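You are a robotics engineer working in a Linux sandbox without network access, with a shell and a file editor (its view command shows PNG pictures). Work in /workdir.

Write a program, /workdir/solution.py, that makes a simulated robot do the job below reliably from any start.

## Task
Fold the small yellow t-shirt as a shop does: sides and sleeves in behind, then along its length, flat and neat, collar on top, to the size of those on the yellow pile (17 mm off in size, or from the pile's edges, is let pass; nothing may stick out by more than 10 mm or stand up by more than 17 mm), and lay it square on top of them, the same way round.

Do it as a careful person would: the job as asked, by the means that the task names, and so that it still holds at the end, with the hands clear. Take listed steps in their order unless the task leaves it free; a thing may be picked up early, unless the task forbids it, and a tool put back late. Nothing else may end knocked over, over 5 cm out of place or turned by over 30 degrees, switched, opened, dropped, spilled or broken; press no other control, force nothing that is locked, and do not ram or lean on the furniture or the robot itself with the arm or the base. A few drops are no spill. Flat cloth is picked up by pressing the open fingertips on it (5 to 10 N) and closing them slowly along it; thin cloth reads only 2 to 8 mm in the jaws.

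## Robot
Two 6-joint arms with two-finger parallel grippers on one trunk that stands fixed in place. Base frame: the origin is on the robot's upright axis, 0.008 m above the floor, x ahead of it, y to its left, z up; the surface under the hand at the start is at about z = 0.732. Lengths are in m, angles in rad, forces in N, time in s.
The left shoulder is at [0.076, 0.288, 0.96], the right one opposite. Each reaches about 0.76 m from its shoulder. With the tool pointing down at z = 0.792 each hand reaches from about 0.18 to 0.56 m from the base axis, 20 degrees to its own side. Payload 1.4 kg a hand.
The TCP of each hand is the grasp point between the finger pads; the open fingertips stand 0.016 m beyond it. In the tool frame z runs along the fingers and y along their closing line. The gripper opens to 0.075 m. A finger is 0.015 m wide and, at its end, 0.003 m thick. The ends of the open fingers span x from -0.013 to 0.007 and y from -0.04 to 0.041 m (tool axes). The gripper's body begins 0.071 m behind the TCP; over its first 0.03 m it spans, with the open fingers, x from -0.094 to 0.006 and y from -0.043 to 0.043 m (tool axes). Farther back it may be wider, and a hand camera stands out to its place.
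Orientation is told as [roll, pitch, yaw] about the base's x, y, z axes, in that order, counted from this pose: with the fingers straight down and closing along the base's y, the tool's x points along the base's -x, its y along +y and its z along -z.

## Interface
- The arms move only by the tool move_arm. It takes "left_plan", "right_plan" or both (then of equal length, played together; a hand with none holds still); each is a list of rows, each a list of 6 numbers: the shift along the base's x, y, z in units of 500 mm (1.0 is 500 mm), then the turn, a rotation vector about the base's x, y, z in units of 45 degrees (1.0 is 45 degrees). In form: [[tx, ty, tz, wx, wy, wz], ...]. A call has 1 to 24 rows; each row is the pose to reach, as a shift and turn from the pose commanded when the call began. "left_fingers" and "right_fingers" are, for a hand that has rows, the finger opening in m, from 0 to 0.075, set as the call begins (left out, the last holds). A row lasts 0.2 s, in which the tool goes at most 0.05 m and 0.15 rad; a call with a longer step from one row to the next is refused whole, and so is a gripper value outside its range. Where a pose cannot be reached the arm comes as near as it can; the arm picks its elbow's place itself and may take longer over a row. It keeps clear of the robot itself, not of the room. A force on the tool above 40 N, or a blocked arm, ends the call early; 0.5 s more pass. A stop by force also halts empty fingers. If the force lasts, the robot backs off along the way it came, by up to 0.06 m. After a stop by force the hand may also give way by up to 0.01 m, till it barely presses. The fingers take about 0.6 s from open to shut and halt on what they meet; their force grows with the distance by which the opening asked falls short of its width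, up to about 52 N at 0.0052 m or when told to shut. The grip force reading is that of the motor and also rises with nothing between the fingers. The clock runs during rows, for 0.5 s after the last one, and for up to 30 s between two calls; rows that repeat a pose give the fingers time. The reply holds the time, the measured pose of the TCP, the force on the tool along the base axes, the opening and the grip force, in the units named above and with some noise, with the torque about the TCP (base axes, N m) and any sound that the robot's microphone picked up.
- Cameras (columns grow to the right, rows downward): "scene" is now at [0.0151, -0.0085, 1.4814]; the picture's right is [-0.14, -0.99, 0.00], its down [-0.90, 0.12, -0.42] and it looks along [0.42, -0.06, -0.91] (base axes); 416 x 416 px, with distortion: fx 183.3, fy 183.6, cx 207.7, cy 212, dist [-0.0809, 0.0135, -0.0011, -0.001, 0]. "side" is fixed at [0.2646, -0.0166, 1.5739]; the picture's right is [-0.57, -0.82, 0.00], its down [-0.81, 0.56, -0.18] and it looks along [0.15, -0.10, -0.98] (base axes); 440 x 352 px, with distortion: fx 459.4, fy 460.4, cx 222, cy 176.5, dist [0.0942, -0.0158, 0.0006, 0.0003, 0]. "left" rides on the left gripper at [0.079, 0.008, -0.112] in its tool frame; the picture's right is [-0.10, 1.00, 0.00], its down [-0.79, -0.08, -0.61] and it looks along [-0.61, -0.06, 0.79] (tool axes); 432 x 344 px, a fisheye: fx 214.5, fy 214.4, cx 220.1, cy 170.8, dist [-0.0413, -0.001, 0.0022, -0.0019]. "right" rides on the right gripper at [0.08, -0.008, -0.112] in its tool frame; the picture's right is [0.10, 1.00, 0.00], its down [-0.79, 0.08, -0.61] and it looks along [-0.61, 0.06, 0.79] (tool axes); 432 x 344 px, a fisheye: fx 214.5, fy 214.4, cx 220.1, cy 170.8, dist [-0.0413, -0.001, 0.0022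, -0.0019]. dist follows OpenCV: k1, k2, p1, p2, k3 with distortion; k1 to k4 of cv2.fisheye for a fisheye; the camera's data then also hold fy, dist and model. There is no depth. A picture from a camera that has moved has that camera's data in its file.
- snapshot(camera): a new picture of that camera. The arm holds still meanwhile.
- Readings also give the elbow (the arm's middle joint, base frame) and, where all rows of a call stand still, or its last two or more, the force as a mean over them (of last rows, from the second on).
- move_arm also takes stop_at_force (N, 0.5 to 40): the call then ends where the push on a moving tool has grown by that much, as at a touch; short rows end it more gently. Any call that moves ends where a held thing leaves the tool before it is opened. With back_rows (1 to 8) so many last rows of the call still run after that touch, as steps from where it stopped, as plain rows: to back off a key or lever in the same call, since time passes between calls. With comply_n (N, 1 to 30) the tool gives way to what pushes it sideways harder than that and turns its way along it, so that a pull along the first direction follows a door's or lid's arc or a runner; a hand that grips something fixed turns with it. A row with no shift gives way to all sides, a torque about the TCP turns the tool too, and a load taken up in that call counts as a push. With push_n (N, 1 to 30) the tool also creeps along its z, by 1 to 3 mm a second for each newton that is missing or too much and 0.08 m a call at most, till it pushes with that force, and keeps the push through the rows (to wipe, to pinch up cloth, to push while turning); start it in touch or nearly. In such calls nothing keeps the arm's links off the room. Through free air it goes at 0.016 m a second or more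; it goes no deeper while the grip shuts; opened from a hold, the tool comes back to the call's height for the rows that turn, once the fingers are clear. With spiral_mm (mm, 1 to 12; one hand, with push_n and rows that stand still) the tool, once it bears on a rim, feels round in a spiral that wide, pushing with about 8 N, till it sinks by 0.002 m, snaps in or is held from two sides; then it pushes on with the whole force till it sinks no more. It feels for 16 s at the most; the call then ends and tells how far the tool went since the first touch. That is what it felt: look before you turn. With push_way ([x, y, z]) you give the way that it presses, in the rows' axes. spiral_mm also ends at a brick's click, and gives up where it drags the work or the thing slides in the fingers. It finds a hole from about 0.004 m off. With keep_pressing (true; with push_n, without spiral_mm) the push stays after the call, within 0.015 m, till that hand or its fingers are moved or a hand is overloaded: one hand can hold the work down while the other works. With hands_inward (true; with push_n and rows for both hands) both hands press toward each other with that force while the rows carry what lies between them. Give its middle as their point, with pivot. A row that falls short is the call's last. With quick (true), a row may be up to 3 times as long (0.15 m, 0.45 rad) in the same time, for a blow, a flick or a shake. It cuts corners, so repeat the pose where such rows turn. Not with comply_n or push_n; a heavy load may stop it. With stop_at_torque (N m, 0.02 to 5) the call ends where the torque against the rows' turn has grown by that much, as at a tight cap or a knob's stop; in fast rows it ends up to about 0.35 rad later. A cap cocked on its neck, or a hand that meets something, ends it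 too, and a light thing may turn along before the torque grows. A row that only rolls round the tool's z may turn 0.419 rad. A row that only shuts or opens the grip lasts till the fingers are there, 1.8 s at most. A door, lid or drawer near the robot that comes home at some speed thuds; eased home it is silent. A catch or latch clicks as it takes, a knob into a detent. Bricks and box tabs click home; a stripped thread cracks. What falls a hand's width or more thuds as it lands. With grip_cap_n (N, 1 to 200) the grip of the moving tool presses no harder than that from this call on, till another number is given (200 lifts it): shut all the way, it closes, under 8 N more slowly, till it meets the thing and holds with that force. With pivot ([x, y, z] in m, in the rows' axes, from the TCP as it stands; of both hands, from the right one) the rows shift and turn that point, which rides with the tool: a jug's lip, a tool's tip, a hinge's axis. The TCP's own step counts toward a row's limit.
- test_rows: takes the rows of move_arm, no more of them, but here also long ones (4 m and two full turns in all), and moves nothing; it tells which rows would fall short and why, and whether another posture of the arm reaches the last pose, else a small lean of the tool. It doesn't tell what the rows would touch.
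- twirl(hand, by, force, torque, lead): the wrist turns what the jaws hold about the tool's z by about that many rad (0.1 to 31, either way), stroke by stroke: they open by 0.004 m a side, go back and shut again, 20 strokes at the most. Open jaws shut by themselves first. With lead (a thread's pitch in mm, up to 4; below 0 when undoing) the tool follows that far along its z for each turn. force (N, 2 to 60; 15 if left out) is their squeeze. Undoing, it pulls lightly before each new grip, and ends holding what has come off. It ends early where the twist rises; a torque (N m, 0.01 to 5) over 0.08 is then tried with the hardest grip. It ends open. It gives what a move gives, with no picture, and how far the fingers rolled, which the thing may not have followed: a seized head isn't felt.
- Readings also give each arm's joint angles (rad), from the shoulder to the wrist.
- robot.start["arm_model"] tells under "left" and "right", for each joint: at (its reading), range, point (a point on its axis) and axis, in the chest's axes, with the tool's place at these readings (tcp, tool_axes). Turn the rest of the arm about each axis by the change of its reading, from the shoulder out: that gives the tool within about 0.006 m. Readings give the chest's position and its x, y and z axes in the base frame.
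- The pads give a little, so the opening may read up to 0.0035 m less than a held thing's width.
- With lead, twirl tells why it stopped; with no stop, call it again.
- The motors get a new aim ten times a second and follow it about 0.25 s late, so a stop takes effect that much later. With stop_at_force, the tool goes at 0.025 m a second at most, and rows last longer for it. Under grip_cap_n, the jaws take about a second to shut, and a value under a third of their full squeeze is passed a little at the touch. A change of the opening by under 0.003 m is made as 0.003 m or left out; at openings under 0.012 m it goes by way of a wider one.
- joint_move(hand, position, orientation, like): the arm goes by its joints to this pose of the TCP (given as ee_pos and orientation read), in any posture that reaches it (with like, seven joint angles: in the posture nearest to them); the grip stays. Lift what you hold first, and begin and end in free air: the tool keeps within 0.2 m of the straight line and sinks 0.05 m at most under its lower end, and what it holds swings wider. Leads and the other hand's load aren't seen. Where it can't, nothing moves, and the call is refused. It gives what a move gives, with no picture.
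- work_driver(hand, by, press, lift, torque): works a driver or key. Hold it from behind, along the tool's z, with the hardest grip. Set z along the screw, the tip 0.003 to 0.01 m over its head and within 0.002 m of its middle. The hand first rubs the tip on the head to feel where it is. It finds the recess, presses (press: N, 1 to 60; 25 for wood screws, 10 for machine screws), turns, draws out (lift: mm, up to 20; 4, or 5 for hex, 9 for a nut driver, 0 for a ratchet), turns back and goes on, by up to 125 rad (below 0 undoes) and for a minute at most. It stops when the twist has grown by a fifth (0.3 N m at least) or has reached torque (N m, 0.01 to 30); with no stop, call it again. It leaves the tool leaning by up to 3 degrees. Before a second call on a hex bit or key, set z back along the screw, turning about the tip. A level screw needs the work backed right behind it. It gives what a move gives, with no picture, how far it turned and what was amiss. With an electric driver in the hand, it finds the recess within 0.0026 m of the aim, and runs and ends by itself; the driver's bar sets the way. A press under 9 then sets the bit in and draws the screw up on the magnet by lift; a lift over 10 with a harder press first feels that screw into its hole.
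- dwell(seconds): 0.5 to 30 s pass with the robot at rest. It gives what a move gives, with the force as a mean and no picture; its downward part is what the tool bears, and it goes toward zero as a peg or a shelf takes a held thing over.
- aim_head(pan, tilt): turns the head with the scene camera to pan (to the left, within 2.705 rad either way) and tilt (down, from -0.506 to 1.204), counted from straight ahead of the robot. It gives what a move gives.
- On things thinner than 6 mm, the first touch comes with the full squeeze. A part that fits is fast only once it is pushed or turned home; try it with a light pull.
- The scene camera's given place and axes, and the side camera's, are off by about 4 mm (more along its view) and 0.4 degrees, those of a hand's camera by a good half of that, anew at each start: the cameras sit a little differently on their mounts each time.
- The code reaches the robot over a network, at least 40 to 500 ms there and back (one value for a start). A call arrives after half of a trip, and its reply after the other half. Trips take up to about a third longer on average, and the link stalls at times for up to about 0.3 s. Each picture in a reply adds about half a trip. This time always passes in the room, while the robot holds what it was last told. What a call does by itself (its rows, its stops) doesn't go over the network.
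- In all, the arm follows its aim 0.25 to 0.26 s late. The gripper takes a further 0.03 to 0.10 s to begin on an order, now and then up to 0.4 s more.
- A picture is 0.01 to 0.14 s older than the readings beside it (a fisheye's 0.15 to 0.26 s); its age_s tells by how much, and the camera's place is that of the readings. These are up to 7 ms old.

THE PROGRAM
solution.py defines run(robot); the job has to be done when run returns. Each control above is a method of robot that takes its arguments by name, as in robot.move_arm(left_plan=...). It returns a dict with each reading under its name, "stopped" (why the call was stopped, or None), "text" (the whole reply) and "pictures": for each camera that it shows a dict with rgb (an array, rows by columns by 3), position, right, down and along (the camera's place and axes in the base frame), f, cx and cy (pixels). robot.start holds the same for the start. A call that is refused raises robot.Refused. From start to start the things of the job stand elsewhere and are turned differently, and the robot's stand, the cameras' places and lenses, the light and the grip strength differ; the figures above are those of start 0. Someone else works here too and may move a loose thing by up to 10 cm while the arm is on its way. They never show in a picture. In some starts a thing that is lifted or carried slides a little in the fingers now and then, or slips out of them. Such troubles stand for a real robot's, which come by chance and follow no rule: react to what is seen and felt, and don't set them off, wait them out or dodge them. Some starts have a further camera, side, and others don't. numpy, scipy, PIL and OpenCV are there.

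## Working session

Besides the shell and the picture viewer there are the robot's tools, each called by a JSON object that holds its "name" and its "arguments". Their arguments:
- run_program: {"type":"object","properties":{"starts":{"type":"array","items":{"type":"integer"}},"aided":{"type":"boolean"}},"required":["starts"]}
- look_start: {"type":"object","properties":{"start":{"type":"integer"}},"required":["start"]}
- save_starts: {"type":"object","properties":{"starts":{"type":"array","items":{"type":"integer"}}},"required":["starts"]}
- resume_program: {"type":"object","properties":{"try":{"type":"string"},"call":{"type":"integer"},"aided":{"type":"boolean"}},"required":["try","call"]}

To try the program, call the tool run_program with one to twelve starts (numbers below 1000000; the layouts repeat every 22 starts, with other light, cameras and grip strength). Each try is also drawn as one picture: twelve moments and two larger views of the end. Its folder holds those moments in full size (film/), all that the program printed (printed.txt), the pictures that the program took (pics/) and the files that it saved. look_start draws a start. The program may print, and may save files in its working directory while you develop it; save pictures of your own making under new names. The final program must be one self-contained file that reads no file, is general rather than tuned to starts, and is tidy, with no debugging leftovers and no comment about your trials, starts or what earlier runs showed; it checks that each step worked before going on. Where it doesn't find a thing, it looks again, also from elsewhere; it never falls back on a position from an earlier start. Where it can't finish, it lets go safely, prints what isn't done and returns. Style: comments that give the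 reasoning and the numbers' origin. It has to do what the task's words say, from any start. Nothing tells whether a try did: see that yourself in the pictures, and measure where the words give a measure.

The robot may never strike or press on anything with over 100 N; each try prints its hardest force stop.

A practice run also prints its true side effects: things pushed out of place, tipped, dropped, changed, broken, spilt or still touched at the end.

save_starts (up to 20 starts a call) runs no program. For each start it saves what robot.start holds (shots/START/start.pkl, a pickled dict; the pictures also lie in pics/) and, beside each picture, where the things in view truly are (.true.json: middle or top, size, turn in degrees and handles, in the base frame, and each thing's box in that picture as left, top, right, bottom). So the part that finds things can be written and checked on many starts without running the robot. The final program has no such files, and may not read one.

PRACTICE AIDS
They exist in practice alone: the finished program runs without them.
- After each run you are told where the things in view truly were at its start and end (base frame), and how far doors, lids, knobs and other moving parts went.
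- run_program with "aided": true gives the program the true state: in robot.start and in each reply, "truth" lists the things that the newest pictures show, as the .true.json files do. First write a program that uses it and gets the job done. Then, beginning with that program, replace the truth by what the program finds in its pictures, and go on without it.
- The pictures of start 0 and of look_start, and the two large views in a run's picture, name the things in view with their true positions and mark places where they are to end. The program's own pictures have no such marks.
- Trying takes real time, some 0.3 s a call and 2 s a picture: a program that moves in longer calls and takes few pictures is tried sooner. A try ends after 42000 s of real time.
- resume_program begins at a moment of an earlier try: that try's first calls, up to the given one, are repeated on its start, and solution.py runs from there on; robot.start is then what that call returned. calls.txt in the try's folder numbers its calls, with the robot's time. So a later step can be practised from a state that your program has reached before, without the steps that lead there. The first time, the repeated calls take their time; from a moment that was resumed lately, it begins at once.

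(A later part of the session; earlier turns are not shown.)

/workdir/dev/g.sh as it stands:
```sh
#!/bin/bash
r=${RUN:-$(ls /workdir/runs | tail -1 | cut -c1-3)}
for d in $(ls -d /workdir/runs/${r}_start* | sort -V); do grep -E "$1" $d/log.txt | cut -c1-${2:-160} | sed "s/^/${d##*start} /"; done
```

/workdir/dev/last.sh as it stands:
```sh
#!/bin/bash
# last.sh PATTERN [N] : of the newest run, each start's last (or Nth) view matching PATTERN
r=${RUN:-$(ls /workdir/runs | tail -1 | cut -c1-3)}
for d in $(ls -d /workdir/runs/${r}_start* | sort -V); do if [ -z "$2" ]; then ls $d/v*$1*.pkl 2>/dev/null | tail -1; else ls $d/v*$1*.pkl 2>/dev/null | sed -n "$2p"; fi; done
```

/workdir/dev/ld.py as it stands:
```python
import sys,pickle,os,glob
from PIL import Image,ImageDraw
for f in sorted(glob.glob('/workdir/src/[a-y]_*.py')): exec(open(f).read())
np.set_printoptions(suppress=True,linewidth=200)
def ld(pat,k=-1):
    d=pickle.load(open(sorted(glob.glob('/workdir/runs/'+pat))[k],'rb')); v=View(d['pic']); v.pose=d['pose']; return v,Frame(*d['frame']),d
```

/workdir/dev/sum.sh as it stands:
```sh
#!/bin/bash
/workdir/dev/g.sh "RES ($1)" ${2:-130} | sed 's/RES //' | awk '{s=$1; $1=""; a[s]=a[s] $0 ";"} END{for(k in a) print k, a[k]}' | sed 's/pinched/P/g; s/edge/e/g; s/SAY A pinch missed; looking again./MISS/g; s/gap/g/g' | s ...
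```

{"name": "run_program", "arguments": {"starts": [0,1,4,6,7,9,10,11,12,13,15,20], "aided": true}}

```text
start 0: the program ran to its end; ended at 231 s after 118 calls; force stops 0; side effects: none; picture: runs/041_start0/film.png
truly, at the start (base frame, m): small yellow t-shirt middle [0.489, -0.038, 0.734], its own corners (two of the hem, then the upper outer ends) [[0.285, -0.237, 0.733], [0.235, 0.092, 0.734], [0.564, 0.229, 0.735], [0.641, -0.27, 0.735]], the middle of its top edge [0.689, -0.007, 0.733], 100% lying open; folded yellow t-shirt middle [0.349, -0.512, 0.763], turned -117.0 degrees; folded yellow t-shirt middle [0.358, -0.51, 0.742], turned -119.0 degrees
truly, at the end (base frame, m): small yellow t-shirt middle [0.332, -0.508, 0.786], its own corners (two of the hem, then the upper outer ends) [[0.434, -0.525, 0.779], [0.391, -0.602, 0.779], [0.326, -0.499, 0.778], [0.357, -0.557, 0.793]], the middle of its top edge [0.424, -0.556, 0.782], 27% lying open; folded yellow t-shirt middle [0.344, -0.515, 0.763], turned -116.0 degrees; folded yellow t-shirt middle [0.358, -0.51, 0.742], turned -119.0 degrees

start 1: the program ran to its end; ended at 1317 s after 4008 calls; force stops 0; side effects: none; picture: runs/041_start1/film.png
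truly, at the start (base frame, m): small yellow t-shirt middle [0.501, 0.154, 0.733], its own corners (two of the hem, then the upper outer ends) [[0.296, -0.044, 0.733], [0.248, 0.285, 0.733], [0.578, 0.42, 0.734], [0.651, -0.079, 0.734]], the middle of its top edge [0.702, 0.183, 0.733], 100% lying open; folded yellow t-shirt middle [0.5, -0.231, 0.762], turned -101.0 degrees; folded yellow t-shirt middle [0.508, -0.226, 0.741], turned -104.0 degrees
truly, at the end (base frame, m): small yellow t-shirt middle [0.501, 0.154, 0.733], its own corners (two of the hem, then the upper outer ends) [[0.296, -0.044, 0.733], [0.248, 0.285, 0.733], [0.578, 0.42, 0.734], [0.651, -0.079, 0.734]], the middle of its top edge [0.702, 0.183, 0.733], 100% lying open

start 4: the program ran to its end; ended at 224 s after 114 calls; force stops 0; side effects: none; picture: runs/041_start4/film.png
truly, at the start (base frame, m): small yellow t-shirt middle [0.431, -0.02, 0.745], its own corners (two of the hem, then the upper outer ends) [[0.196, -0.182, 0.744], [0.203, 0.151, 0.744], [0.55, 0.229, 0.744], [0.54, -0.275, 0.745]], the middle of its top edge [0.634, -0.025, 0.744], 100% lying open; folded yellow t-shirt middle [0.369, -0.49, 0.773], turned -87.0 degrees; folded yellow t-shirt middle [0.381, -0.483, 0.752], turned -90.0 degrees
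truly, at the end (base frame, m): small yellow t-shirt middle [0.351, -0.49, 0.794], its own corners (two of the hem, then the upper outer ends) [[0.392, -0.418, 0.789], [0.403, -0.516, 0.789], [0.408, -0.445, 0.791], [0.417, -0.533, 0.799]], the middle of its top edge [0.485, -0.486, 0.785], 33% lying open; folded yellow t-shirt middle [0.369, -0.491, 0.773], turned -87.0 degrees; folded yellow t-shirt middle [0.381, -0.483, 0.752], turned -90.0 degrees

start 6: the program ran to its end; ended at 939 s after 3716 calls; force stops 0; side effects: none; picture: runs/041_start6/film.png
truly, at the start (base frame, m): small yellow t-shirt middle [0.57, 0.146, 0.737], its own corners (two of the hem, then the upper outer ends) [[0.367, -0.055, 0.736], [0.315, 0.274, 0.737], [0.643, 0.413, 0.737], [0.722, -0.085, 0.737]], the middle of its top edge [0.77, 0.178, 0.736], 100% lying open
truly, at the end (base frame, m): small yellow t-shirt middle [0.57, 0.146, 0.737], its own corners (two of the hem, then the upper outer ends) [[0.367, -0.055, 0.736], [0.315, 0.274, 0.737], [0.643, 0.413, 0.737], [0.722, -0.085, 0.737]], the middle of its top edge [0.77, 0.178, 0.736], 100% lying open

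start 7: the program ran to its end; ended at 245 s after 124 calls; force stops 0; side effects: none; picture: runs/041_start7/film.png
truly, at the start (base frame, m): small yellow t-shirt middle [0.46, 0.137, 0.745], its own corners (two of the hem, then the upper outer ends) [[0.234, -0.038, 0.745], [0.221, 0.295, 0.745], [0.564, 0.394, 0.746], [0.584, -0.11, 0.746]], the middle of its top edge [0.662, 0.145, 0.745], 100% lying open; folded yellow t-shirt middle [0.431, -0.325, 0.774], turned -55.0 degrees; folded yellow t-shirt middle [0.437, -0.315, 0.753], turned -57.0 degrees
truly, at the end (base frame, m): small yellow t-shirt middle [0.418, -0.333, 0.797], its own corners (two of the hem, then the upper outer ends) [[0.456, -0.241, 0.791], [0.506, -0.307, 0.79], [0.419, -0.327, 0.789], [0.482, -0.336, 0.808]], the middle of its top edge [0.503, -0.265, 0.786], 29% lying open

start 9: the program ran to its end; ended at 220 s after 111 calls; force stops 0; side effects: none; picture: runs/041_start9/film.png
truly, at the start (base frame, m): small yellow t-shirt middle [0.408, 0.053, 0.738], its own corners (two of the hem, then the upper outer ends) [[0.171, -0.105, 0.737], [0.183, 0.227, 0.737], [0.532, 0.301, 0.738], [0.513, -0.203, 0.738]], the middle of its top edge [0.611, 0.045, 0.737], 100% lying open; folded yellow t-shirt middle [0.388, -0.402, 0.766], turned -98.0 degrees; folded yellow t-shirt middle [0.398, -0.404, 0.745], turned -101.0 degrees
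truly, at the end (base frame, m): small yellow t-shirt middle [0.373, -0.4, 0.79], its own corners (two of the hem, then the upper outer ends) [[0.459, -0.373, 0.783], [0.451, -0.449, 0.782], [0.375, -0.401, 0.782], [0.416, -0.446, 0.797]], the middle of its top edge [0.483, -0.421, 0.778], 27% lying open; folded yellow t-shirt middle [0.388, -0.402, 0.766], turned -98.0 degrees; folded yellow t-shirt middle [0.398, -0.404, 0.745], turned -101.0 degrees

start 10: the program ran to its end; ended at 1078 s after 1542 calls; force stops 0; side effects: none; picture: runs/041_start10/film.png
truly, at the start (base frame, m): small yellow t-shirt middle [0.538, 0.174, 0.741], its own corners (two of the hem, then the upper outer ends) [[0.399, -0.075, 0.74], [0.258, 0.227, 0.741], [0.535, 0.451, 0.741], [0.749, -0.006, 0.741]], the middle of its top edge [0.722, 0.26, 0.74], 100% lying open; folded yellow t-shirt middle [0.432, -0.294, 0.77], turned -81.0 degrees; folded yellow t-shirt middle [0.441, -0.29, 0.748], turned -83.0 degrees
truly, at the end (base frame, m): small yellow t-shirt middle [0.538, 0.174, 0.741], its own corners (two of the hem, then the upper outer ends) [[0.399, -0.075, 0.74], [0.258, 0.227, 0.741], [0.535, 0.451, 0.741], [0.749, -0.006, 0.741]], the middle of its top edge [0.722, 0.26, 0.74], 100% lying open

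start 11: the program ran to its end; ended at 174 s after 107 calls; force stops 0; side effects: none; picture: runs/041_start11/film.png
truly, at the start (base frame, m): small yellow t-shirt middle [0.441, -0.026, 0.735], its own corners (two of the hem, then the upper outer ends) [[0.208, -0.191, 0.735], [0.211, 0.142, 0.735], [0.558, 0.225, 0.736], [0.554, -0.279, 0.736]], the middle of its top edge [0.644, -0.028, 0.735], 100% lying open; folded yellow t-shirt middle [0.302, -0.443, 0.764], turned -85.0 degrees; folded yellow t-shirt middle [0.314, -0.433, 0.743], turned -88.0 degrees
truly, at the end (base frame, m): small yellow t-shirt middle [0.288, -0.443, 0.786], its own corners (two of the hem, then the upper outer ends) [[0.376, -0.392, 0.781], [0.384, -0.448, 0.781], [0.28, -0.449, 0.779], [0.331, -0.481, 0.792]], the middle of its top edge [0.392, -0.429, 0.782], 27% lying open; folded yellow t-shirt middle [0.302, -0.443, 0.764], turned -85.0 degrees; folded yellow t-shirt middle [0.314, -0.433, 0.743], turned -88.0 degrees

start 12: the program ran to its end; ended at 249 s after 125 calls; force stops 0; side effects: none; picture: runs/041_start12/film.png
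truly, at the start (base frame, m): small yellow t-shirt middle [0.52, -0.101, 0.738], its own corners (two of the hem, then the upper outer ends) [[0.285, -0.263, 0.738], [0.292, 0.07, 0.738], [0.64, 0.149, 0.739], [0.629, -0.355, 0.738]], the middle of its top edge [0.723, -0.105, 0.737], 100% lying open; folded yellow t-shirt middle [0.384, -0.537, 0.767], turned -82.0 degrees; folded yellow t-shirt middle [0.394, -0.53, 0.746], turned -85.0 degrees
truly, at the end (base frame, m): small yellow t-shirt middle [0.369, -0.537, 0.789], its own corners (two of the hem, then the upper outer ends) [[0.459, -0.502, 0.784], [0.462, -0.585, 0.789], [0.367, -0.531, 0.782], [0.42, -0.564, 0.794]], the middle of its top edge [0.473, -0.52, 0.783], 27% lying open; folded yellow t-shirt middle [0.383, -0.538, 0.767], turned -82.0 degrees; folded yellow t-shirt middle [0.394, -0.53, 0.746], turned -85.0 degrees

start 13: the program ran to its end; ended at 303 s after 150 calls; force stops 0; side effects: none; picture: runs/041_start13/film.png
truly, at the start (base frame, m): small yellow t-shirt middle [0.483, -0.062, 0.75], its own corners (two of the hem, then the upper outer ends) [[0.211, -0.15, 0.75], [0.313, 0.167, 0.75], [0.669, 0.144, 0.751], [0.515, -0.337, 0.751]], the middle of its top edge [0.676, -0.124, 0.75], 100% lying open; folded yellow t-shirt middle [0.396, -0.555, 0.779], turned -128.0 degrees; folded yellow t-shirt middle [0.405, -0.553, 0.758], turned -131.0 degrees
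truly, at the end (base frame, m): small yellow t-shirt middle [0.387, -0.545, 0.801], its own corners (two of the hem, then the upper outer ends) [[0.47, -0.589, 0.798], [0.411, -0.63, 0.795], [0.442, -0.541, 0.798], [0.392, -0.605, 0.809]], the middle of its top edge [0.475, -0.616, 0.791], 28% lying open; folded yellow t-shirt middle [0.396, -0.555, 0.779], turned -128.0 degrees; folded yellow t-shirt middle [0.405, -0.553, 0.758], turned -131.0 degrees

start 15: the program ran to its end; ended at 273 s after 133 calls; force stops 0; side effects: none; picture: runs/041_start15/film.png
truly, at the start (base frame, m): small yellow t-shirt middle [0.507, -0.111, 0.736], its own corners (two of the hem, then the upper outer ends) [[0.248, -0.232, 0.735], [0.31, 0.096, 0.735], [0.667, 0.115, 0.736], [0.572, -0.381, 0.736]], the middle of its top edge [0.706, -0.149, 0.735], 100% lying open; folded yellow t-shirt middle [0.356, -0.585, 0.764], turned -126.0 degrees; folded yellow t-shirt middle [0.365, -0.582, 0.743], turned -129.0 degrees
truly, at the end (base frame, m): small yellow t-shirt middle [0.343, -0.552, 0.786], its own corners (two of the hem, then the upper outer ends) [[0.434, -0.563, 0.782], [0.395, -0.626, 0.78], [0.357, -0.541, 0.779], [0.372, -0.611, 0.797]], the middle of its top edge [0.438, -0.613, 0.777], 28% lying open; folded yellow t-shirt middle [0.356, -0.585, 0.764], turned -126.0 degrees; folded yellow t-shirt middle [0.365, -0.582, 0.743], turned -129.0 degrees

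start 20: the program ran to its end; ended at 199 s after 294 calls; force stops 0; side effects: none; picture: runs/041_start20/film.png
truly, at the start (base frame, m): small yellow t-shirt middle [0.46, 0.221, 0.74], its own corners (two of the hem, then the upper outer ends) [[0.242, 0.037, 0.739], [0.217, 0.369, 0.739], [0.555, 0.482, 0.74], [0.594, -0.021, 0.74]], the middle of its top edge [0.662, 0.237, 0.739], 100% lying open; folded yellow t-shirt middle [0.497, -0.31, 0.768], turned -80.0 degrees; folded yellow t-shirt middle [0.507, -0.305, 0.747], turned -83.0 degrees
truly, at the end (base frame, m): small yellow t-shirt middle [0.468, 0.221, 0.745], its own corners (two of the hem, then the upper outer ends) [[0.243, 0.161, 0.745], [0.238, 0.239, 0.745], [0.588, 0.172, 0.76], [0.583, 0.283, 0.753]], the middle of its top edge [0.666, 0.239, 0.739], 51% lying open
```

```bash
cd /workdir && dev/sum.sh 'FAIL|SAY|rehears|hem|packet|at |end' 200; python3 dev/land.py; W=156 python3 dev/top.py $(dev/last.sh t_packet) / $(dev/last.sh t_laid)
```

```text
0  hem [39, 39] 30 [9 -7] -0.1 [2 6]; packet 216 [181 192] [0 1] 1.0 emblem [-14 -2] 1.0; at [99 16] 4.9 -19.2; at [61 -5] -1.6 -20.2; at [34 22] 6.9 -21.5; end [-11 -11]; packet 213 [173 200] [-6 -6] 1.2 emblem [-19 -8] -1.0;
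1  rehearsal right hand would fall short: row 7 (row 7: joint 6 at its end (1 is at the shoulder); short by 0.109 m and 3.299 rad; another posture of the arm reaches the last pose); rehearsal right hand would fall short: row 7 (row 7: joint 6 at its end (1 is at the shoulder); short by 0.109 m and 3.299 rad; another posture of the arm reaches the last pose); rehearsal right hand would fall short: row 7, 8, 9, 10, 11, 12, 13, 14, 15, 16, 17, 18, 19, 20, 21, 22, 23, 24 (row 7: joint 6 at its end (1 is at the shoulder); short by 0.078 m and 2.967 rad; an; rehearsal right hand would fall short: row 7, 8, 9, 10, 11, 12, 13, 14, 15, 16, 17, 18, 19, 20, 21, 22, 23, 24 (row 7: joint 6 at its end (1 is at the shoulder); short by 0.076 m and 2.985 rad; an; rehearsal right hand would fall short: row 7, 8, 9, 10, 11, 12, 13, 14, 15, 16, 17, 18, 19, 20, 21, 22, 23, 24 (row 7: joint 4, 6 at its end (1 is at the shoulder); short by 0.08 m and 2.95 rad; a; rehearsal right hand would fall short: row 7, 8, 9, 10, 11, 12, 13, 14, 15, 16, 17, 18, 19, 20, 21, 22, 23, 24 (row 7: joint 6 at its end (1 is at the shoulder); short by 0.075 m and 3.019 rad; an; rehearsal right hand would fall short: row 7 (row 7: joint 4 at its end (1 is at the shoulder); short by 0.109 m and 3.351 rad; another posture of the arm reaches the last pose); rehearsal right hand would fall short: row 7 (row 7: joint 6 at its end (1 is at the shoulder); short by 0.106 m and 3.281 rad; another posture of the arm reaches the last pose); rehearsal right hand would fall short: row 7 (row 7: joint 6 at its end (1 is at the shoulder); short by 0.106 m and 3.281 rad; another posture of the arm reaches the last pose); rehearsal right hand would fall short: row 7, 8, 9, 10, 11, 12, 13, 14, 15, 16, 17, 18, 19, 20, 21, 22, 23, 24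 (row 7: joint 6 at its end (1 is at the shoulder); short by 0.078 m and 2.967 rad; an; rehearsal right hand would fall short: row 7, 8, 9, 10, 11, 12, 13, 14, 15, 16, 17, 18, 19, 20, 21, 22, 23, 24 (row 7: joint 6 at its end (1 is at the shoulder); short by 0.076 m and 2.985 rad; an; rehearsal right hand would fall short: row 7, 8, 9, 10, 11, 12, 13, 14, 15, 16, 17, 18, 19, 20, 21, 22, 23, 24 (row 7: joint 4, 6 at its end (1 is at the shoulder); short by 0.08 m and 2.95 rad; a; rehearsal right hand would fall short: row 7, 8, 9, 10, 11, 12, 13, 14, 15, 16, 17, 18, 19, 20, 21, 22, 23, 24 (row 7: joint 6 at its end (1 is at the shoulder); short by 0.075 m and 3.019 rad; an; rehearsal right hand would fall short: row 7, 13 (row 7: joint 4 at its end (1 is at the shoulder); short by 0.12 m and 3.595 rad; another posture of the arm reaches the last pose); rehearsal right hand would fall short: row 7, 13 (row 7: joint 6 at its end (1 is at the shoulder); short by 0.109 m and 3.299 rad; another posture of the arm reaches the last pose); rehearsal right hand would fall short: row 7, 13 (row 7: joint 6 at its end (1 is at the shoulder); short by 0.109 m and 3.299 rad; another posture of the arm reaches the last pose); rehearsal right hand would fall short: row 7, 8, 9, 10, 11, 12, 13 (row 7: joint 6 at its end (1 is at the shoulder); short by 0.078 m and 2.967 rad; another posture of the arm reaches the last po; rehearsal right hand would fall short: row 7, 8, 9, 10, 11, 12, 13 (row 7: joint 6 at its end (1 is at the shoulder); short by 0.076 m and 2.985 rad; another posture of the arm reaches the last po; rehearsal right hand would fall short: row 7, 8, 9, 10, 11, 12, 13 (row 7: joint 4, 6 at its end (1 is at the shoulder); short by 0.08 m and 2.95 rad; another posture of the arm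 reaches the last p; rehearsal right hand would fall short: row 7, 8, 9, 10, 11, 12, 13 (row 7: joint 6 at its end (1 is at the shoulder); short by 0.075 m and 3.019 rad; another posture of the arm reaches the last po; rehearsal right hand would fall short: row 7 (row 7: joint 6 at its end (1 is at the shoulder); short by 0.109 m and 3.299 rad; another posture of the arm reaches the last pose); rehearsal right hand would fall short: row 7 (row 7: joint 6 at its end (1 is at the shoulder); short by 0.109 m and 3.299 rad; another posture of the arm reaches the last pose); rehearsal right hand would fall short: row 7, 8, 9, 10, 11, 12, 13, 14, 15, 16, 17, 18, 19, 20, 21, 22, 23, 24 (row 7: joint 6 at its end (1 is at the shoulder); short by 0.078 m and 2.967 rad; an; rehearsal right hand would fall short: row 7, 8, 9, 10, 11, 12, 13, 14, 15, 16, 17, 18, 19, 20, 21, 22, 23, 24 (row 7: joint 6 at its end (1 is at the shoulder); short by 0.076 m and 2.985 rad; an; rehearsal right hand would fall short: row 7, 8, 9, 10, 11, 12, 13, 14, 15, 16, 17, 18, 19, 20, 21, 22, 23, 24 (row 7: joint 4, 6 at its end (1 is at the shoulder); short by 0.08 m and 2.95 rad; a; rehearsal right hand would fall short: row 7, 8, 9, 10, 11, 12, 13, 14, 15, 16, 17, 18, 19, 20, 21, 22, 23, 24 (row 7: joint 6 at its end (1 is at the shoulder); short by 0.075 m and 3.019 rad; an; rehearsal right hand would fall short: row 7 (row 7: joint 6 at its end (1 is at the shoulder); short by 0.107 m and 3.299 rad; another posture of the arm reaches the last pose); rehearsal right hand would fall short: row 7, 8, 9, 10, 11, 12, 13, 14, 15, 16, 17, 18, 19, 20, 21, 22, 23, 24 (row 7: joint 6 at its end (1 is at the shoulder); short by 0.078 m and 2.967 rad; an; rehearsal right hand would fall short: row 7, 8, 9, 10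, 11, 12, 13, 14, 15, 16, 17, 18, 19, 20, 21, 22, 23, 24 (row 7: joint 6 at its end (1 is at the shoulder); short by 0.076 m and 2.985 rad; an; rehearsal right hand would fall short: row 7, 8, 9, 10, 11, 12, 13, 14, 15, 16, 17, 18, 19, 20, 21, 22, 23, 24 (row 7: joint 4, 6 at its end (1 is at the shoulder); short by 0.08 m and 2.95 rad; a; rehearsal right hand would fall short: row 7, 8, 9, 10, 11, 12, 13, 14, 15, 16, 17, 18, 19, 20, 21, 22, 23, 24 (row 7: joint 6 at its end (1 is at the shoulder); short by 0.075 m and 3.019 rad; an; rehearsal right hand would fall short: row 7 (row 7: joint 6 at its end (1 is at the shoulder); short by 0.103 m and 3.229 rad; another posture of the arm reaches the last pose); rehearsal right hand would fall short: row 7 (row 7: joint 6 at its end (1 is at the shoulder); short by 0.102 m and 3.264 rad; another posture of the arm reaches the last pose); rehearsal right hand would fall short: row 7 (row 7: joint 4 at its end (1 is at the shoulder); short by 0.111 m and 3.456 rad; another posture of the arm reaches the last pose); rehearsal right hand would fall short: row 7 (row 7: joint 6 at its end (1 is at the shoulder); short by 0.102 m and 3.264 rad; another posture of the arm reaches the last pose); rehearsal right hand would fall short: row 7, 8, 9, 10, 11, 12, 13, 14, 15, 16, 17, 18, 19, 20, 21, 22, 23, 24 (row 7: joint 6 at its end (1 is at the shoulder); short by 0.078 m and 2.967 rad; an; rehearsal right hand would fall short: row 7, 8, 9, 10, 11, 12, 13, 14, 15, 16, 17, 18, 19, 20, 21, 22, 23, 24 (row 7: joint 6 at its end (1 is at the shoulder); short by 0.076 m and 2.985 rad; an; rehearsal right hand would fall short: row 7, 8, 9, 10, 11, 12, 13, 14, 15, 16, 17, 18, 19, 20, 21, 22, 23, 24 (row 7: joint 4, 6 at its end (1 is at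 the shoulder); short by 0.08 m and 2.95 rad; a; rehearsal right hand would fall short: row 7, 8, 9, 10, 11, 12, 13, 14, 15, 16, 17, 18, 19, 20, 21, 22, 23, 24 (row 7: joint 6 at its end (1 is at the shoulder); short by 0.075 m and 3.019 rad; an; rehearsal right hand would fall short: row 7, 13 (row 7: joint 6 at its end (1 is at the shoulder); short by 0.106 m and 3.281 rad; another posture of the arm reaches the last pose); rehearsal right hand would fall short: row 7, 13 (row 7: joint 6 at its end (1 is at the shoulder); short by 0.106 m and 3.281 rad; another posture of the arm reaches the last pose); rehearsal right hand would fall short: row 7, 8, 9, 10, 11, 12, 13 (row 7: joint 6 at its end (1 is at the shoulder); short by 0.078 m and 2.967 rad; another posture of the arm reaches the last po; rehearsal right hand would fall short: row 7, 8, 9, 10, 11, 12, 13 (row 7: joint 6 at its end (1 is at the shoulder); short by 0.076 m and 2.985 rad; another posture of the arm reaches the last po; rehearsal right hand would fall short: row 7, 8, 9, 10, 11, 12, 13 (row 7: joint 4, 6 at its end (1 is at the shoulder); short by 0.08 m and 2.95 rad; another posture of the arm reaches the last p; rehearsal right hand would fall short: row 7, 8, 9, 10, 11, 12, 13 (row 7: joint 6 at its end (1 is at the shoulder); short by 0.075 m and 3.019 rad; another posture of the arm reaches the last po; rehearsal right hand would fall short: row 7, 12 (row 7: joint 6 at its end (1 is at the shoulder); short by 0.104 m and 3.246 rad; another posture of the arm reaches the last pose); rehearsal right hand would fall short: row 7, 12 (row 7: joint 6 at its end (1 is at the shoulder); short by 0.103 m and 3.281 rad; another posture of the arm reaches the last pose); rehearsal right hand would fall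 short: row 7, 8, 9, 10, 11, 12 (row 7: joint 6 at its end (1 is at the shoulder); short by 0.078 m and 2.967 rad; another posture of the arm reaches the last pose); rehearsal right hand would fall short: row 7, 8, 9, 10, 11, 12 (row 7: joint 6 at its end (1 is at the shoulder); short by 0.076 m and 2.985 rad; another posture of the arm reaches the last pose); rehearsal right hand would fall short: row 7, 8, 9, 10, 11, 12 (row 7: joint 4, 6 at its end (1 is at the shoulder); short by 0.08 m and 2.95 rad; another posture of the arm reaches the last pose); rehearsal right hand would fall short: row 7, 8, 9, 10, 11, 12 (row 7: joint 6 at its end (1 is at the shoulder); short by 0.075 m and 3.019 rad; another posture of the arm reaches the last pose); rehearsal right hand would fall short: row 7, 13 (row 7: joint 6 at its end (1 is at the shoulder); short by 0.109 m and 3.299 rad; another posture of the arm reaches the last pose); rehearsal right hand would fall short: row 7, 13 (row 7: joint 6 at its end (1 is at the shoulder); short by 0.109 m and 3.299 rad; another posture of the arm reaches the last pose); rehearsal right hand would fall short: row 7, 8, 9, 10, 11, 12, 13 (row 7: joint 6 at its end (1 is at the shoulder); short by 0.078 m and 2.967 rad; another posture of the arm reaches the last po; rehearsal right hand would fall short: row 7, 8, 9, 10, 11, 12, 13 (row 7: joint 6 at its end (1 is at the shoulder); short by 0.076 m and 2.985 rad; another posture of the arm reaches the last po; rehearsal right hand would fall short: row 7, 8, 9, 10, 11, 12, 13 (row 7: joint 4, 6 at its end (1 is at the shoulder); short by 0.08 m and 2.95 rad; another posture of the arm reaches the last p; rehearsal right hand would fall short: row 7, 8, 9, 10, 11, 12, 13 (row 7: joint 6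 at its end (1 is at the shoulder); short by 0.075 m and 3.019 rad; another posture of the arm reaches the last po; rehearsal right hand would fall short: row 7 (row 7: joint 6 at its end (1 is at the shoulder); short by 0.106 m and 3.299 rad; another posture of the arm reaches the last pose); rehearsal right hand would fall short: row 7 (row 7: joint 6 at its end (1 is at the shoulder); short by 0.107 m and 3.299 rad; another posture of the arm reaches the last pose); rehearsal right hand would fall short: row 7, 8, 9, 10, 11, 12, 13, 14, 15, 16, 17, 18, 19, 20, 21, 22, 23, 24 (row 7: joint 6 at its end (1 is at the shoulder); short by 0.078 m and 2.967 rad; an; rehearsal right hand would fall short: row 7, 8, 9, 10, 11, 12, 13, 14, 15, 16, 17, 18, 19, 20, 21, 22, 23, 24 (row 7: joint 6 at its end (1 is at the shoulder); short by 0.076 m and 2.985 rad; an; rehearsal right hand would fall short: row 7, 8, 9, 10, 11, 12, 13, 14, 15, 16, 17, 18, 19, 20, 21, 22, 23, 24 (row 7: joint 4, 6 at its end (1 is at the shoulder); short by 0.08 m and 2.95 rad; a; rehearsal right hand would fall short: row 7, 8, 9, 10, 11, 12, 13, 14, 15, 16, 17, 18, 19, 20, 21, 22, 23, 24 (row 7: joint 6 at its end (1 is at the shoulder); short by 0.075 m and 3.019 rad; an; rehearsal right hand would fall short: row 7, 8, 9, 10, 11, 12, 13, 14, 15, 16, 17, 18, 19, 20, 21, 22, 23, 24 (row 7: joint 6 at its end (1 is at the shoulder); short by 0.097 m and 3.194 rad; an; rehearsal right hand would fall short: row 7 (row 7: joint 6 at its end (1 is at the shoulder); short by 0.095 m and 3.229 rad; another posture of the arm reaches the last pose); rehearsal right hand would fall short: row 7, 8, 9, 10, 11, 12, 13, 14, 15, 16, 17, 18, 19, 20, 21, 22, 23, 24 (row 7: joint 6 at its end (1 is at the shoulder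); short by 0.098 m and 3.159 rad; an; rehearsal right hand would fall short: row 7 (row 7: joint 6 at its end (1 is at the shoulder); short by 0.095 m and 3.229 rad; another posture of the arm reaches the last pose); rehearsal right hand would fall short: row 7, 8, 9, 10, 11, 12, 13, 14, 15, 16, 17, 18, 19, 20, 21, 22, 23, 24 (row 7: joint 6 at its end (1 is at the shoulder); short by 0.078 m and 2.967 rad; an; rehearsal right hand would fall short: row 7, 8, 9, 10, 11, 12, 13, 14, 15, 16, 17, 18, 19, 20, 21, 22, 23, 24 (row 7: joint 6 at its end (1 is at the shoulder); short by 0.076 m and 2.985 rad; an; rehearsal right hand would fall short: row 7, 8, 9, 10, 11, 12, 13, 14, 15, 16, 17, 18, 19, 20, 21, 22, 23, 24 (row 7: joint 4, 6 at its end (1 is at the shoulder); short by 0.08 m and 2.95 rad; a; rehearsal right hand would fall short: row 7, 8, 9, 10, 11, 12, 13, 14, 15, 16, 17, 18, 19, 20, 21, 22, 23, 24 (row 7: joint 6 at its end (1 is at the shoulder); short by 0.075 m and 3.019 rad; an; rehearsal right hand would fall short: row 7, 12 (row 7: joint 6 at its end (1 is at the shoulder); short by 0.107 m and 3.281 rad; another posture of the arm reaches the last pose); rehearsal right hand would fall short: row 7, 12 (row 7: joint 6 at its end (1 is at the shoulder); short by 0.106 m and 3.299 rad; another posture of the arm reaches the last pose); rehearsal right hand would fall short: row 7, 8, 9, 10, 11, 12 (row 7: joint 6 at its end (1 is at the shoulder); short by 0.078 m and 2.967 rad; another posture of the arm reaches the last pose); rehearsal right hand would fall short: row 7, 8, 9, 10, 11, 12 (row 7: joint 6 at its end (1 is at the shoulder); short by 0.076 m and 2.985 rad; another posture of the arm reaches the last pose); rehearsal right hand would fall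 short: row 7, 8, 9, 10, 11, 12 (row 7: joint 4, 6 at its end (1 is at the shoulder); short by 0.08 m and 2.95 rad; another posture of the arm reaches the last pose); rehearsal right hand would fall short: row 7, 8, 9, 10, 11, 12 (row 7: joint 6 at its end (1 is at the shoulder); short by 0.075 m and 3.019 rad; another posture of the arm reaches the last pose); ...
< truncated lines 1-12 >
...houlder); short by 0.104 m and 3.246 rad; another posture of the arm reaches the last pose); rehearsal right hand would fall short: row 7 (row 7: the arm can't take that pose from this posture; short by 0.131 m and 3.997 rad; another posture of the arm reaches the last pose); rehearsal right hand would fall short: row 7 (row 7: joint 6 at its end (1 is at the shoulder); short by 0.104 m and 3.299 rad; another posture of the arm reaches the last pose); rehearsal right hand would fall short: row 10, 13 (row 10: the arm is stretched; short by 0.053 m and 4.957 rad; another posture of the arm reaches the last pose); rehearsal right hand would fall short: row 7, 13 (row 7: joint 4 at its end (1 is at the shoulder); short by 0.115 m and 3.543 rad; another posture of the arm reaches the last pose); rehearsal right hand would fall short: row 7, 13 (row 7: joint 4, 6 at its end (1 is at the shoulder); short by 0.104 m and 3.246 rad; another posture of the arm reaches the last pose); rehearsal right hand would fall short: row 7, 13 (row 7: the arm can't take that pose from this posture; short by 0.131 m and 3.997 rad; another posture of the arm reaches the last pose); rehearsal right hand would fall short: row 7, 13 (row 7: joint 6 at its end (1 is at the shoulder); short by 0.104 m and 3.299 rad; another posture of the arm reaches the last pose); rehearsal right hand would fall short: row 10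, 16 (row 10: the arm is stretched; short by 0.052 m and 4.922 rad; another posture of the arm reaches the last pose); rehearsal right hand would fall short: row 7, 16 (row 7: joint 4 at its end (1 is at the shoulder); short by 0.115 m and 3.543 rad; another posture of the arm reaches the last pose); rehearsal right hand would fall short: row 7, 16 (row 7: joint 4, 6 at its end (1 is at the shoulder); short by 0.104 m and 3.246 rad; another posture of the arm reaches the last pose); rehearsal right hand would fall short: row 7, 16 (row 7: the arm can't take that pose from this posture; short by 0.131 m and 3.997 rad; another posture of the arm reaches the last pose); rehearsal right hand would fall short: row 7, 16 (row 7: joint 6 at its end (1 is at the shoulder); short by 0.104 m and 3.299 rad; another posture of the arm reaches the last pose); rehearsal right hand would fall short: row 10, 13 (row 10: the arm is stretched; short by 0.051 m and 4.869 rad; another posture of the arm reaches the last pose); rehearsal right hand would fall short: row 7, 13 (row 7: joint 4 at its end (1 is at the shoulder); short by 0.115 m and 3.543 rad; another posture of the arm reaches the last pose); rehearsal right hand would fall short: row 7, 13 (row 7: joint 4, 6 at its end (1 is at the shoulder); short by 0.104 m and 3.246 rad; another posture of the arm reaches the last pose); rehearsal right hand would fall short: row 7, 13 (row 7: the arm can't take that pose from this posture; short by 0.131 m and 3.997 rad; another posture of the arm reaches the last pose); rehearsal right hand would fall short: row 7, 13 (row 7: joint 6 at its end (1 is at the shoulder); short by 0.104 m and 3.299 rad; another posture of the arm reaches the last pose); rehearsal left hand would fall short: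 row 24 (row 24: the arm would meet the other arm; short by 0.003 m and 0.0 rad; another posture of the arm reaches the last pose); rehearsal right hand would fall short: row 7 (row 7: joint 4 at its end (1 is at the shoulder); short by 0.115 m and 3.543 rad; another posture of the arm reaches the last pose); rehearsal right hand would fall short: row 7 (row 7: joint 4, 6 at its end (1 is at the shoulder); short by 0.104 m and 3.246 rad; another posture of the arm reaches the last pose); rehearsal right hand would fall short: row 7 (row 7: the arm can't take that pose from this posture; short by 0.131 m and 3.997 rad; another posture of the arm reaches the last pose); rehearsal right hand would fall short: row 7 (row 7: joint 6 at its end (1 is at the shoulder); short by 0.104 m and 3.299 rad; another posture of the arm reaches the last pose); rehearsal right hand would fall short: row 10, 16 (row 10: the arm is stretched; short by 0.05 m and 4.782 rad; another posture of the arm reaches the last pose); rehearsal right hand would fall short: row 7, 16 (row 7: joint 4 at its end (1 is at the shoulder); short by 0.115 m and 3.543 rad; another posture of the arm reaches the last pose); rehearsal right hand would fall short: row 7, 16 (row 7: joint 4, 6 at its end (1 is at the shoulder); short by 0.104 m and 3.246 rad; another posture of the arm reaches the last pose); rehearsal right hand would fall short: row 7, 16 (row 7: the arm can't take that pose from this posture; short by 0.131 m and 3.997 rad; another posture of the arm reaches the last pose); rehearsal right hand would fall short: row 7, 16 (row 7: joint 6 at its end (1 is at the shoulder); short by 0.104 m and 3.299 rad; another posture of the arm reaches the last pose); rehearsal right hand would fall short: row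 10, 13 (row 10: the arm is stretched; short by 0.052 m and 4.939 rad; another posture of the arm reaches the last pose); rehearsal right hand would fall short: row 7, 13 (row 7: joint 4 at its end (1 is at the shoulder); short by 0.115 m and 3.543 rad; another posture of the arm reaches the last pose); rehearsal right hand would fall short: row 7, 13 (row 7: joint 4, 6 at its end (1 is at the shoulder); short by 0.104 m and 3.246 rad; another posture of the arm reaches the last pose); rehearsal right hand would fall short: row 7, 13 (row 7: the arm can't take that pose from this posture; short by 0.131 m and 3.997 rad; another posture of the arm reaches the last pose); rehearsal right hand would fall short: row 7, 13 (row 7: joint 6 at its end (1 is at the shoulder); short by 0.104 m and 3.299 rad; another posture of the arm reaches the last pose); rehearsal right hand would fall short: row 10, 16 (row 10: the arm is stretched; short by 0.052 m and 4.922 rad; another posture of the arm reaches the last pose); rehearsal right hand would fall short: row 7, 16 (row 7: joint 4 at its end (1 is at the shoulder); short by 0.115 m and 3.543 rad; another posture of the arm reaches the last pose); rehearsal right hand would fall short: row 7, 16 (row 7: joint 4, 6 at its end (1 is at the shoulder); short by 0.104 m and 3.246 rad; another posture of the arm reaches the last pose); rehearsal right hand would fall short: row 7, 16 (row 7: the arm can't take that pose from this posture; short by 0.131 m and 3.997 rad; another posture of the arm reaches the last pose); rehearsal right hand would fall short: row 7, 16 (row 7: joint 6 at its end (1 is at the shoulder); short by 0.104 m and 3.299 rad; another posture of the arm reaches the last pose); rehearsal right hand would fall short: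 row 10 (row 10: the arm is stretched; short by 0.051 m and 4.869 rad; another posture of the arm reaches the last pose); rehearsal right hand would fall short: row 7 (row 7: joint 4 at its end (1 is at the shoulder); short by 0.115 m and 3.543 rad; another posture of the arm reaches the last pose); rehearsal right hand would fall short: row 7 (row 7: joint 4, 6 at its end (1 is at the shoulder); short by 0.104 m and 3.246 rad; another posture of the arm reaches the last pose); rehearsal right hand would fall short: row 7 (row 7: the arm can't take that pose from this posture; short by 0.131 m and 3.997 rad; another posture of the arm reaches the last pose); rehearsal right hand would fall short: row 7 (row 7: joint 6 at its end (1 is at the shoulder); short by 0.104 m and 3.299 rad; another posture of the arm reaches the last pose); rehearsal right hand would fall short: row 10, 13 (row 10: the arm is stretched; short by 0.051 m and 4.922 rad; another posture of the arm reaches the last pose); rehearsal right hand would fall short: row 7, 13 (row 7: joint 4 at its end (1 is at the shoulder); short by 0.115 m and 3.543 rad; another posture of the arm reaches the last pose); rehearsal right hand would fall short: row 7, 13 (row 7: joint 4, 6 at its end (1 is at the shoulder); short by 0.104 m and 3.246 rad; another posture of the arm reaches the last pose); rehearsal right hand would fall short: row 7, 13 (row 7: the arm can't take that pose from this posture; short by 0.131 m and 3.997 rad; another posture of the arm reaches the last pose); rehearsal right hand would fall short: row 7, 13 (row 7: joint 6 at its end (1 is at the shoulder); short by 0.104 m and 3.299 rad; another posture of the arm reaches the last pose); rehearsal right hand would fall short: row 10, 16 (row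 10: the arm is stretched; short by 0.051 m and 4.869 rad; another posture of the arm reaches the last pose); rehearsal right hand would fall short: row 7, 16 (row 7: joint 4 at its end (1 is at the shoulder); short by 0.115 m and 3.543 rad; another posture of the arm reaches the last pose); rehearsal right hand would fall short: row 7, 16 (row 7: joint 4, 6 at its end (1 is at the shoulder); short by 0.104 m and 3.246 rad; another posture of the arm reaches the last pose); rehearsal right hand would fall short: row 7, 16 (row 7: the arm can't take that pose from this posture; short by 0.131 m and 3.997 rad; another posture of the arm reaches the last pose); rehearsal right hand would fall short: row 7, 16 (row 7: joint 6 at its end (1 is at the shoulder); short by 0.104 m and 3.299 rad; another posture of the arm reaches the last pose); rehearsal right hand would fall short: row 10, 13 (row 10: the arm is stretched; short by 0.05 m and 4.8 rad; another posture of the arm reaches the last pose); rehearsal right hand would fall short: row 7, 13 (row 7: joint 4 at its end (1 is at the shoulder); short by 0.115 m and 3.543 rad; another posture of the arm reaches the last pose); rehearsal right hand would fall short: row 7, 13 (row 7: joint 4, 6 at its end (1 is at the shoulder); short by 0.104 m and 3.246 rad; another posture of the arm reaches the last pose); rehearsal right hand would fall short: row 7, 13 (row 7: the arm can't take that pose from this posture; short by 0.131 m and 3.997 rad; another posture of the arm reaches the last pose); rehearsal right hand would fall short: row 7, 13 (row 7: joint 6 at its end (1 is at the shoulder); short by 0.104 m and 3.299 rad; another posture of the arm reaches the last pose); rehearsal right hand would fall short: row 10, 13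 (row 10: the arm is stretched; short by 0.052 m and 4.939 rad; another posture of the arm reaches the last pose); rehearsal right hand would fall short: row 7, 13 (row 7: joint 4 at its end (1 is at the shoulder); short by 0.115 m and 3.543 rad; another posture of the arm reaches the last pose); rehearsal right hand would fall short: row 7, 13 (row 7: joint 4, 6 at its end (1 is at the shoulder); short by 0.104 m and 3.246 rad; another posture of the arm reaches the last pose); rehearsal right hand would fall short: row 7, 13 (row 7: the arm can't take that pose from this posture; short by 0.131 m and 3.997 rad; another posture of the arm reaches the last pose); rehearsal right hand would fall short: row 7, 13 (row 7: joint 6 at its end (1 is at the shoulder); short by 0.104 m and 3.299 rad; another posture of the arm reaches the last pose); rehearsal right hand would fall short: row 10, 16 (row 10: the arm is stretched; short by 0.051 m and 4.869 rad; another posture of the arm reaches the last pose); rehearsal right hand would fall short: row 7, 16 (row 7: joint 4 at its end (1 is at the shoulder); short by 0.115 m and 3.543 rad; another posture of the arm reaches the last pose); rehearsal right hand would fall short: row 7, 16 (row 7: joint 4, 6 at its end (1 is at the shoulder); short by 0.104 m and 3.246 rad; another posture of the arm reaches the last pose); rehearsal right hand would fall short: row 7, 16 (row 7: the arm can't take that pose from this posture; short by 0.131 m and 3.997 rad; another posture of the arm reaches the last pose); rehearsal right hand would fall short: row 7, 16 (row 7: joint 6 at its end (1 is at the shoulder); short by 0.104 m and 3.299 rad; another posture of the arm reaches the last pose); rehearsal right hand would fall short: row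 10, 13 (row 10: the arm is stretched; short by 0.051 m and 4.869 rad; another posture of the arm reaches the last pose); rehearsal right hand would fall short: row 7, 13 (row 7: joint 4 at its end (1 is at the shoulder); short by 0.115 m and 3.543 rad; another posture of the arm reaches the last pose); rehearsal right hand would fall short: row 7, 13 (row 7: joint 4, 6 at its end (1 is at the shoulder); short by 0.104 m and 3.246 rad; another posture of the arm reaches the last pose); rehearsal right hand would fall short: row 7, 13 (row 7: the arm can't take that pose from this posture; short by 0.131 m and 3.997 rad; another posture of the arm reaches the last pose); rehearsal right hand would fall short: row 7, 13 (row 7: joint 6 at its end (1 is at the shoulder); short by 0.104 m and 3.299 rad; another posture of the arm reaches the last pose); rehearsal right hand would fall short: row 10, 13 (row 10: the arm is stretched; short by 0.052 m and 4.922 rad; another posture of the arm reaches the last pose); rehearsal right hand would fall short: row 7, 13 (row 7: joint 4 at its end (1 is at the shoulder); short by 0.115 m and 3.543 rad; another posture of the arm reaches the last pose); rehearsal right hand would fall short: row 7, 13 (row 7: joint 4, 6 at its end (1 is at the shoulder); short by 0.104 m and 3.246 rad; another posture of the arm reaches the last pose); rehearsal right hand would fall short: row 7, 13 (row 7: the arm can't take that pose from this posture; short by 0.131 m and 3.997 rad; another posture of the arm reaches the last pose); rehearsal right hand would fall short: row 7, 13 (row 7: joint 6 at its end (1 is at the shoulder); short by 0.104 m and 3.299 rad; another posture of the arm reaches the last pose); FAIL Trouble('a shoulder is out of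 reach') | run:1316 main:1320 fold_length:1048 bring_within_reach:899 first_plan:648 first_plan:645 plan:876 reach:1042;
   0 fold u -112 -109 ( 1.2°) L  82  89 R  -78  -96 neck  90  -2 hem  85  80 top 32 gap 6.1 pile [-3 -5] 1
1 -
   4 fold u -130 -116 ( 4.5°) L  89  95 R  -86  -89 neck 116  -1 hem  27  33 top 32 gap 5.9 pile [ 0 -1] 0
6 -
   7 fold u -123  -98 ( 8.4°) L  79 107 R  -93  -86 neck  93   8 hem  69  72 top 30 gap 6.4 pile [0 0] 0
   9 fold u -115 -109 ( 2.0°) L  78  91 R  -84  -99 neck  97  -6 hem  66  69 top 39 gap 5.7 pile [0 0] 0
10 -
  11 fold u -106 -102 ( 1.6°) L  80 100 R  -85  -94 neck  91   6 hem  78  81 top 39 gap 5.8 pile [0 0] 0
  12 fold u -111 -108 ( 1.0°) L  90 102 R  -83  -90 neck  92   5 hem  80  72 top 32 gap 6.2 pile [-1 -1] 0
  13 fold u -104 -113 (-2.7°) L  99  90 R  -82  -93 neck 100   1 hem  79  58 top 32 gap 6.4 pile [0 0] 0
  15 fold u -141 -112 ( 9.9°) L  87 122 R  -77  -64 neck  83  26 hem  50  56 top 30 gap 6.8 pile [0 0] 0
20 -
```

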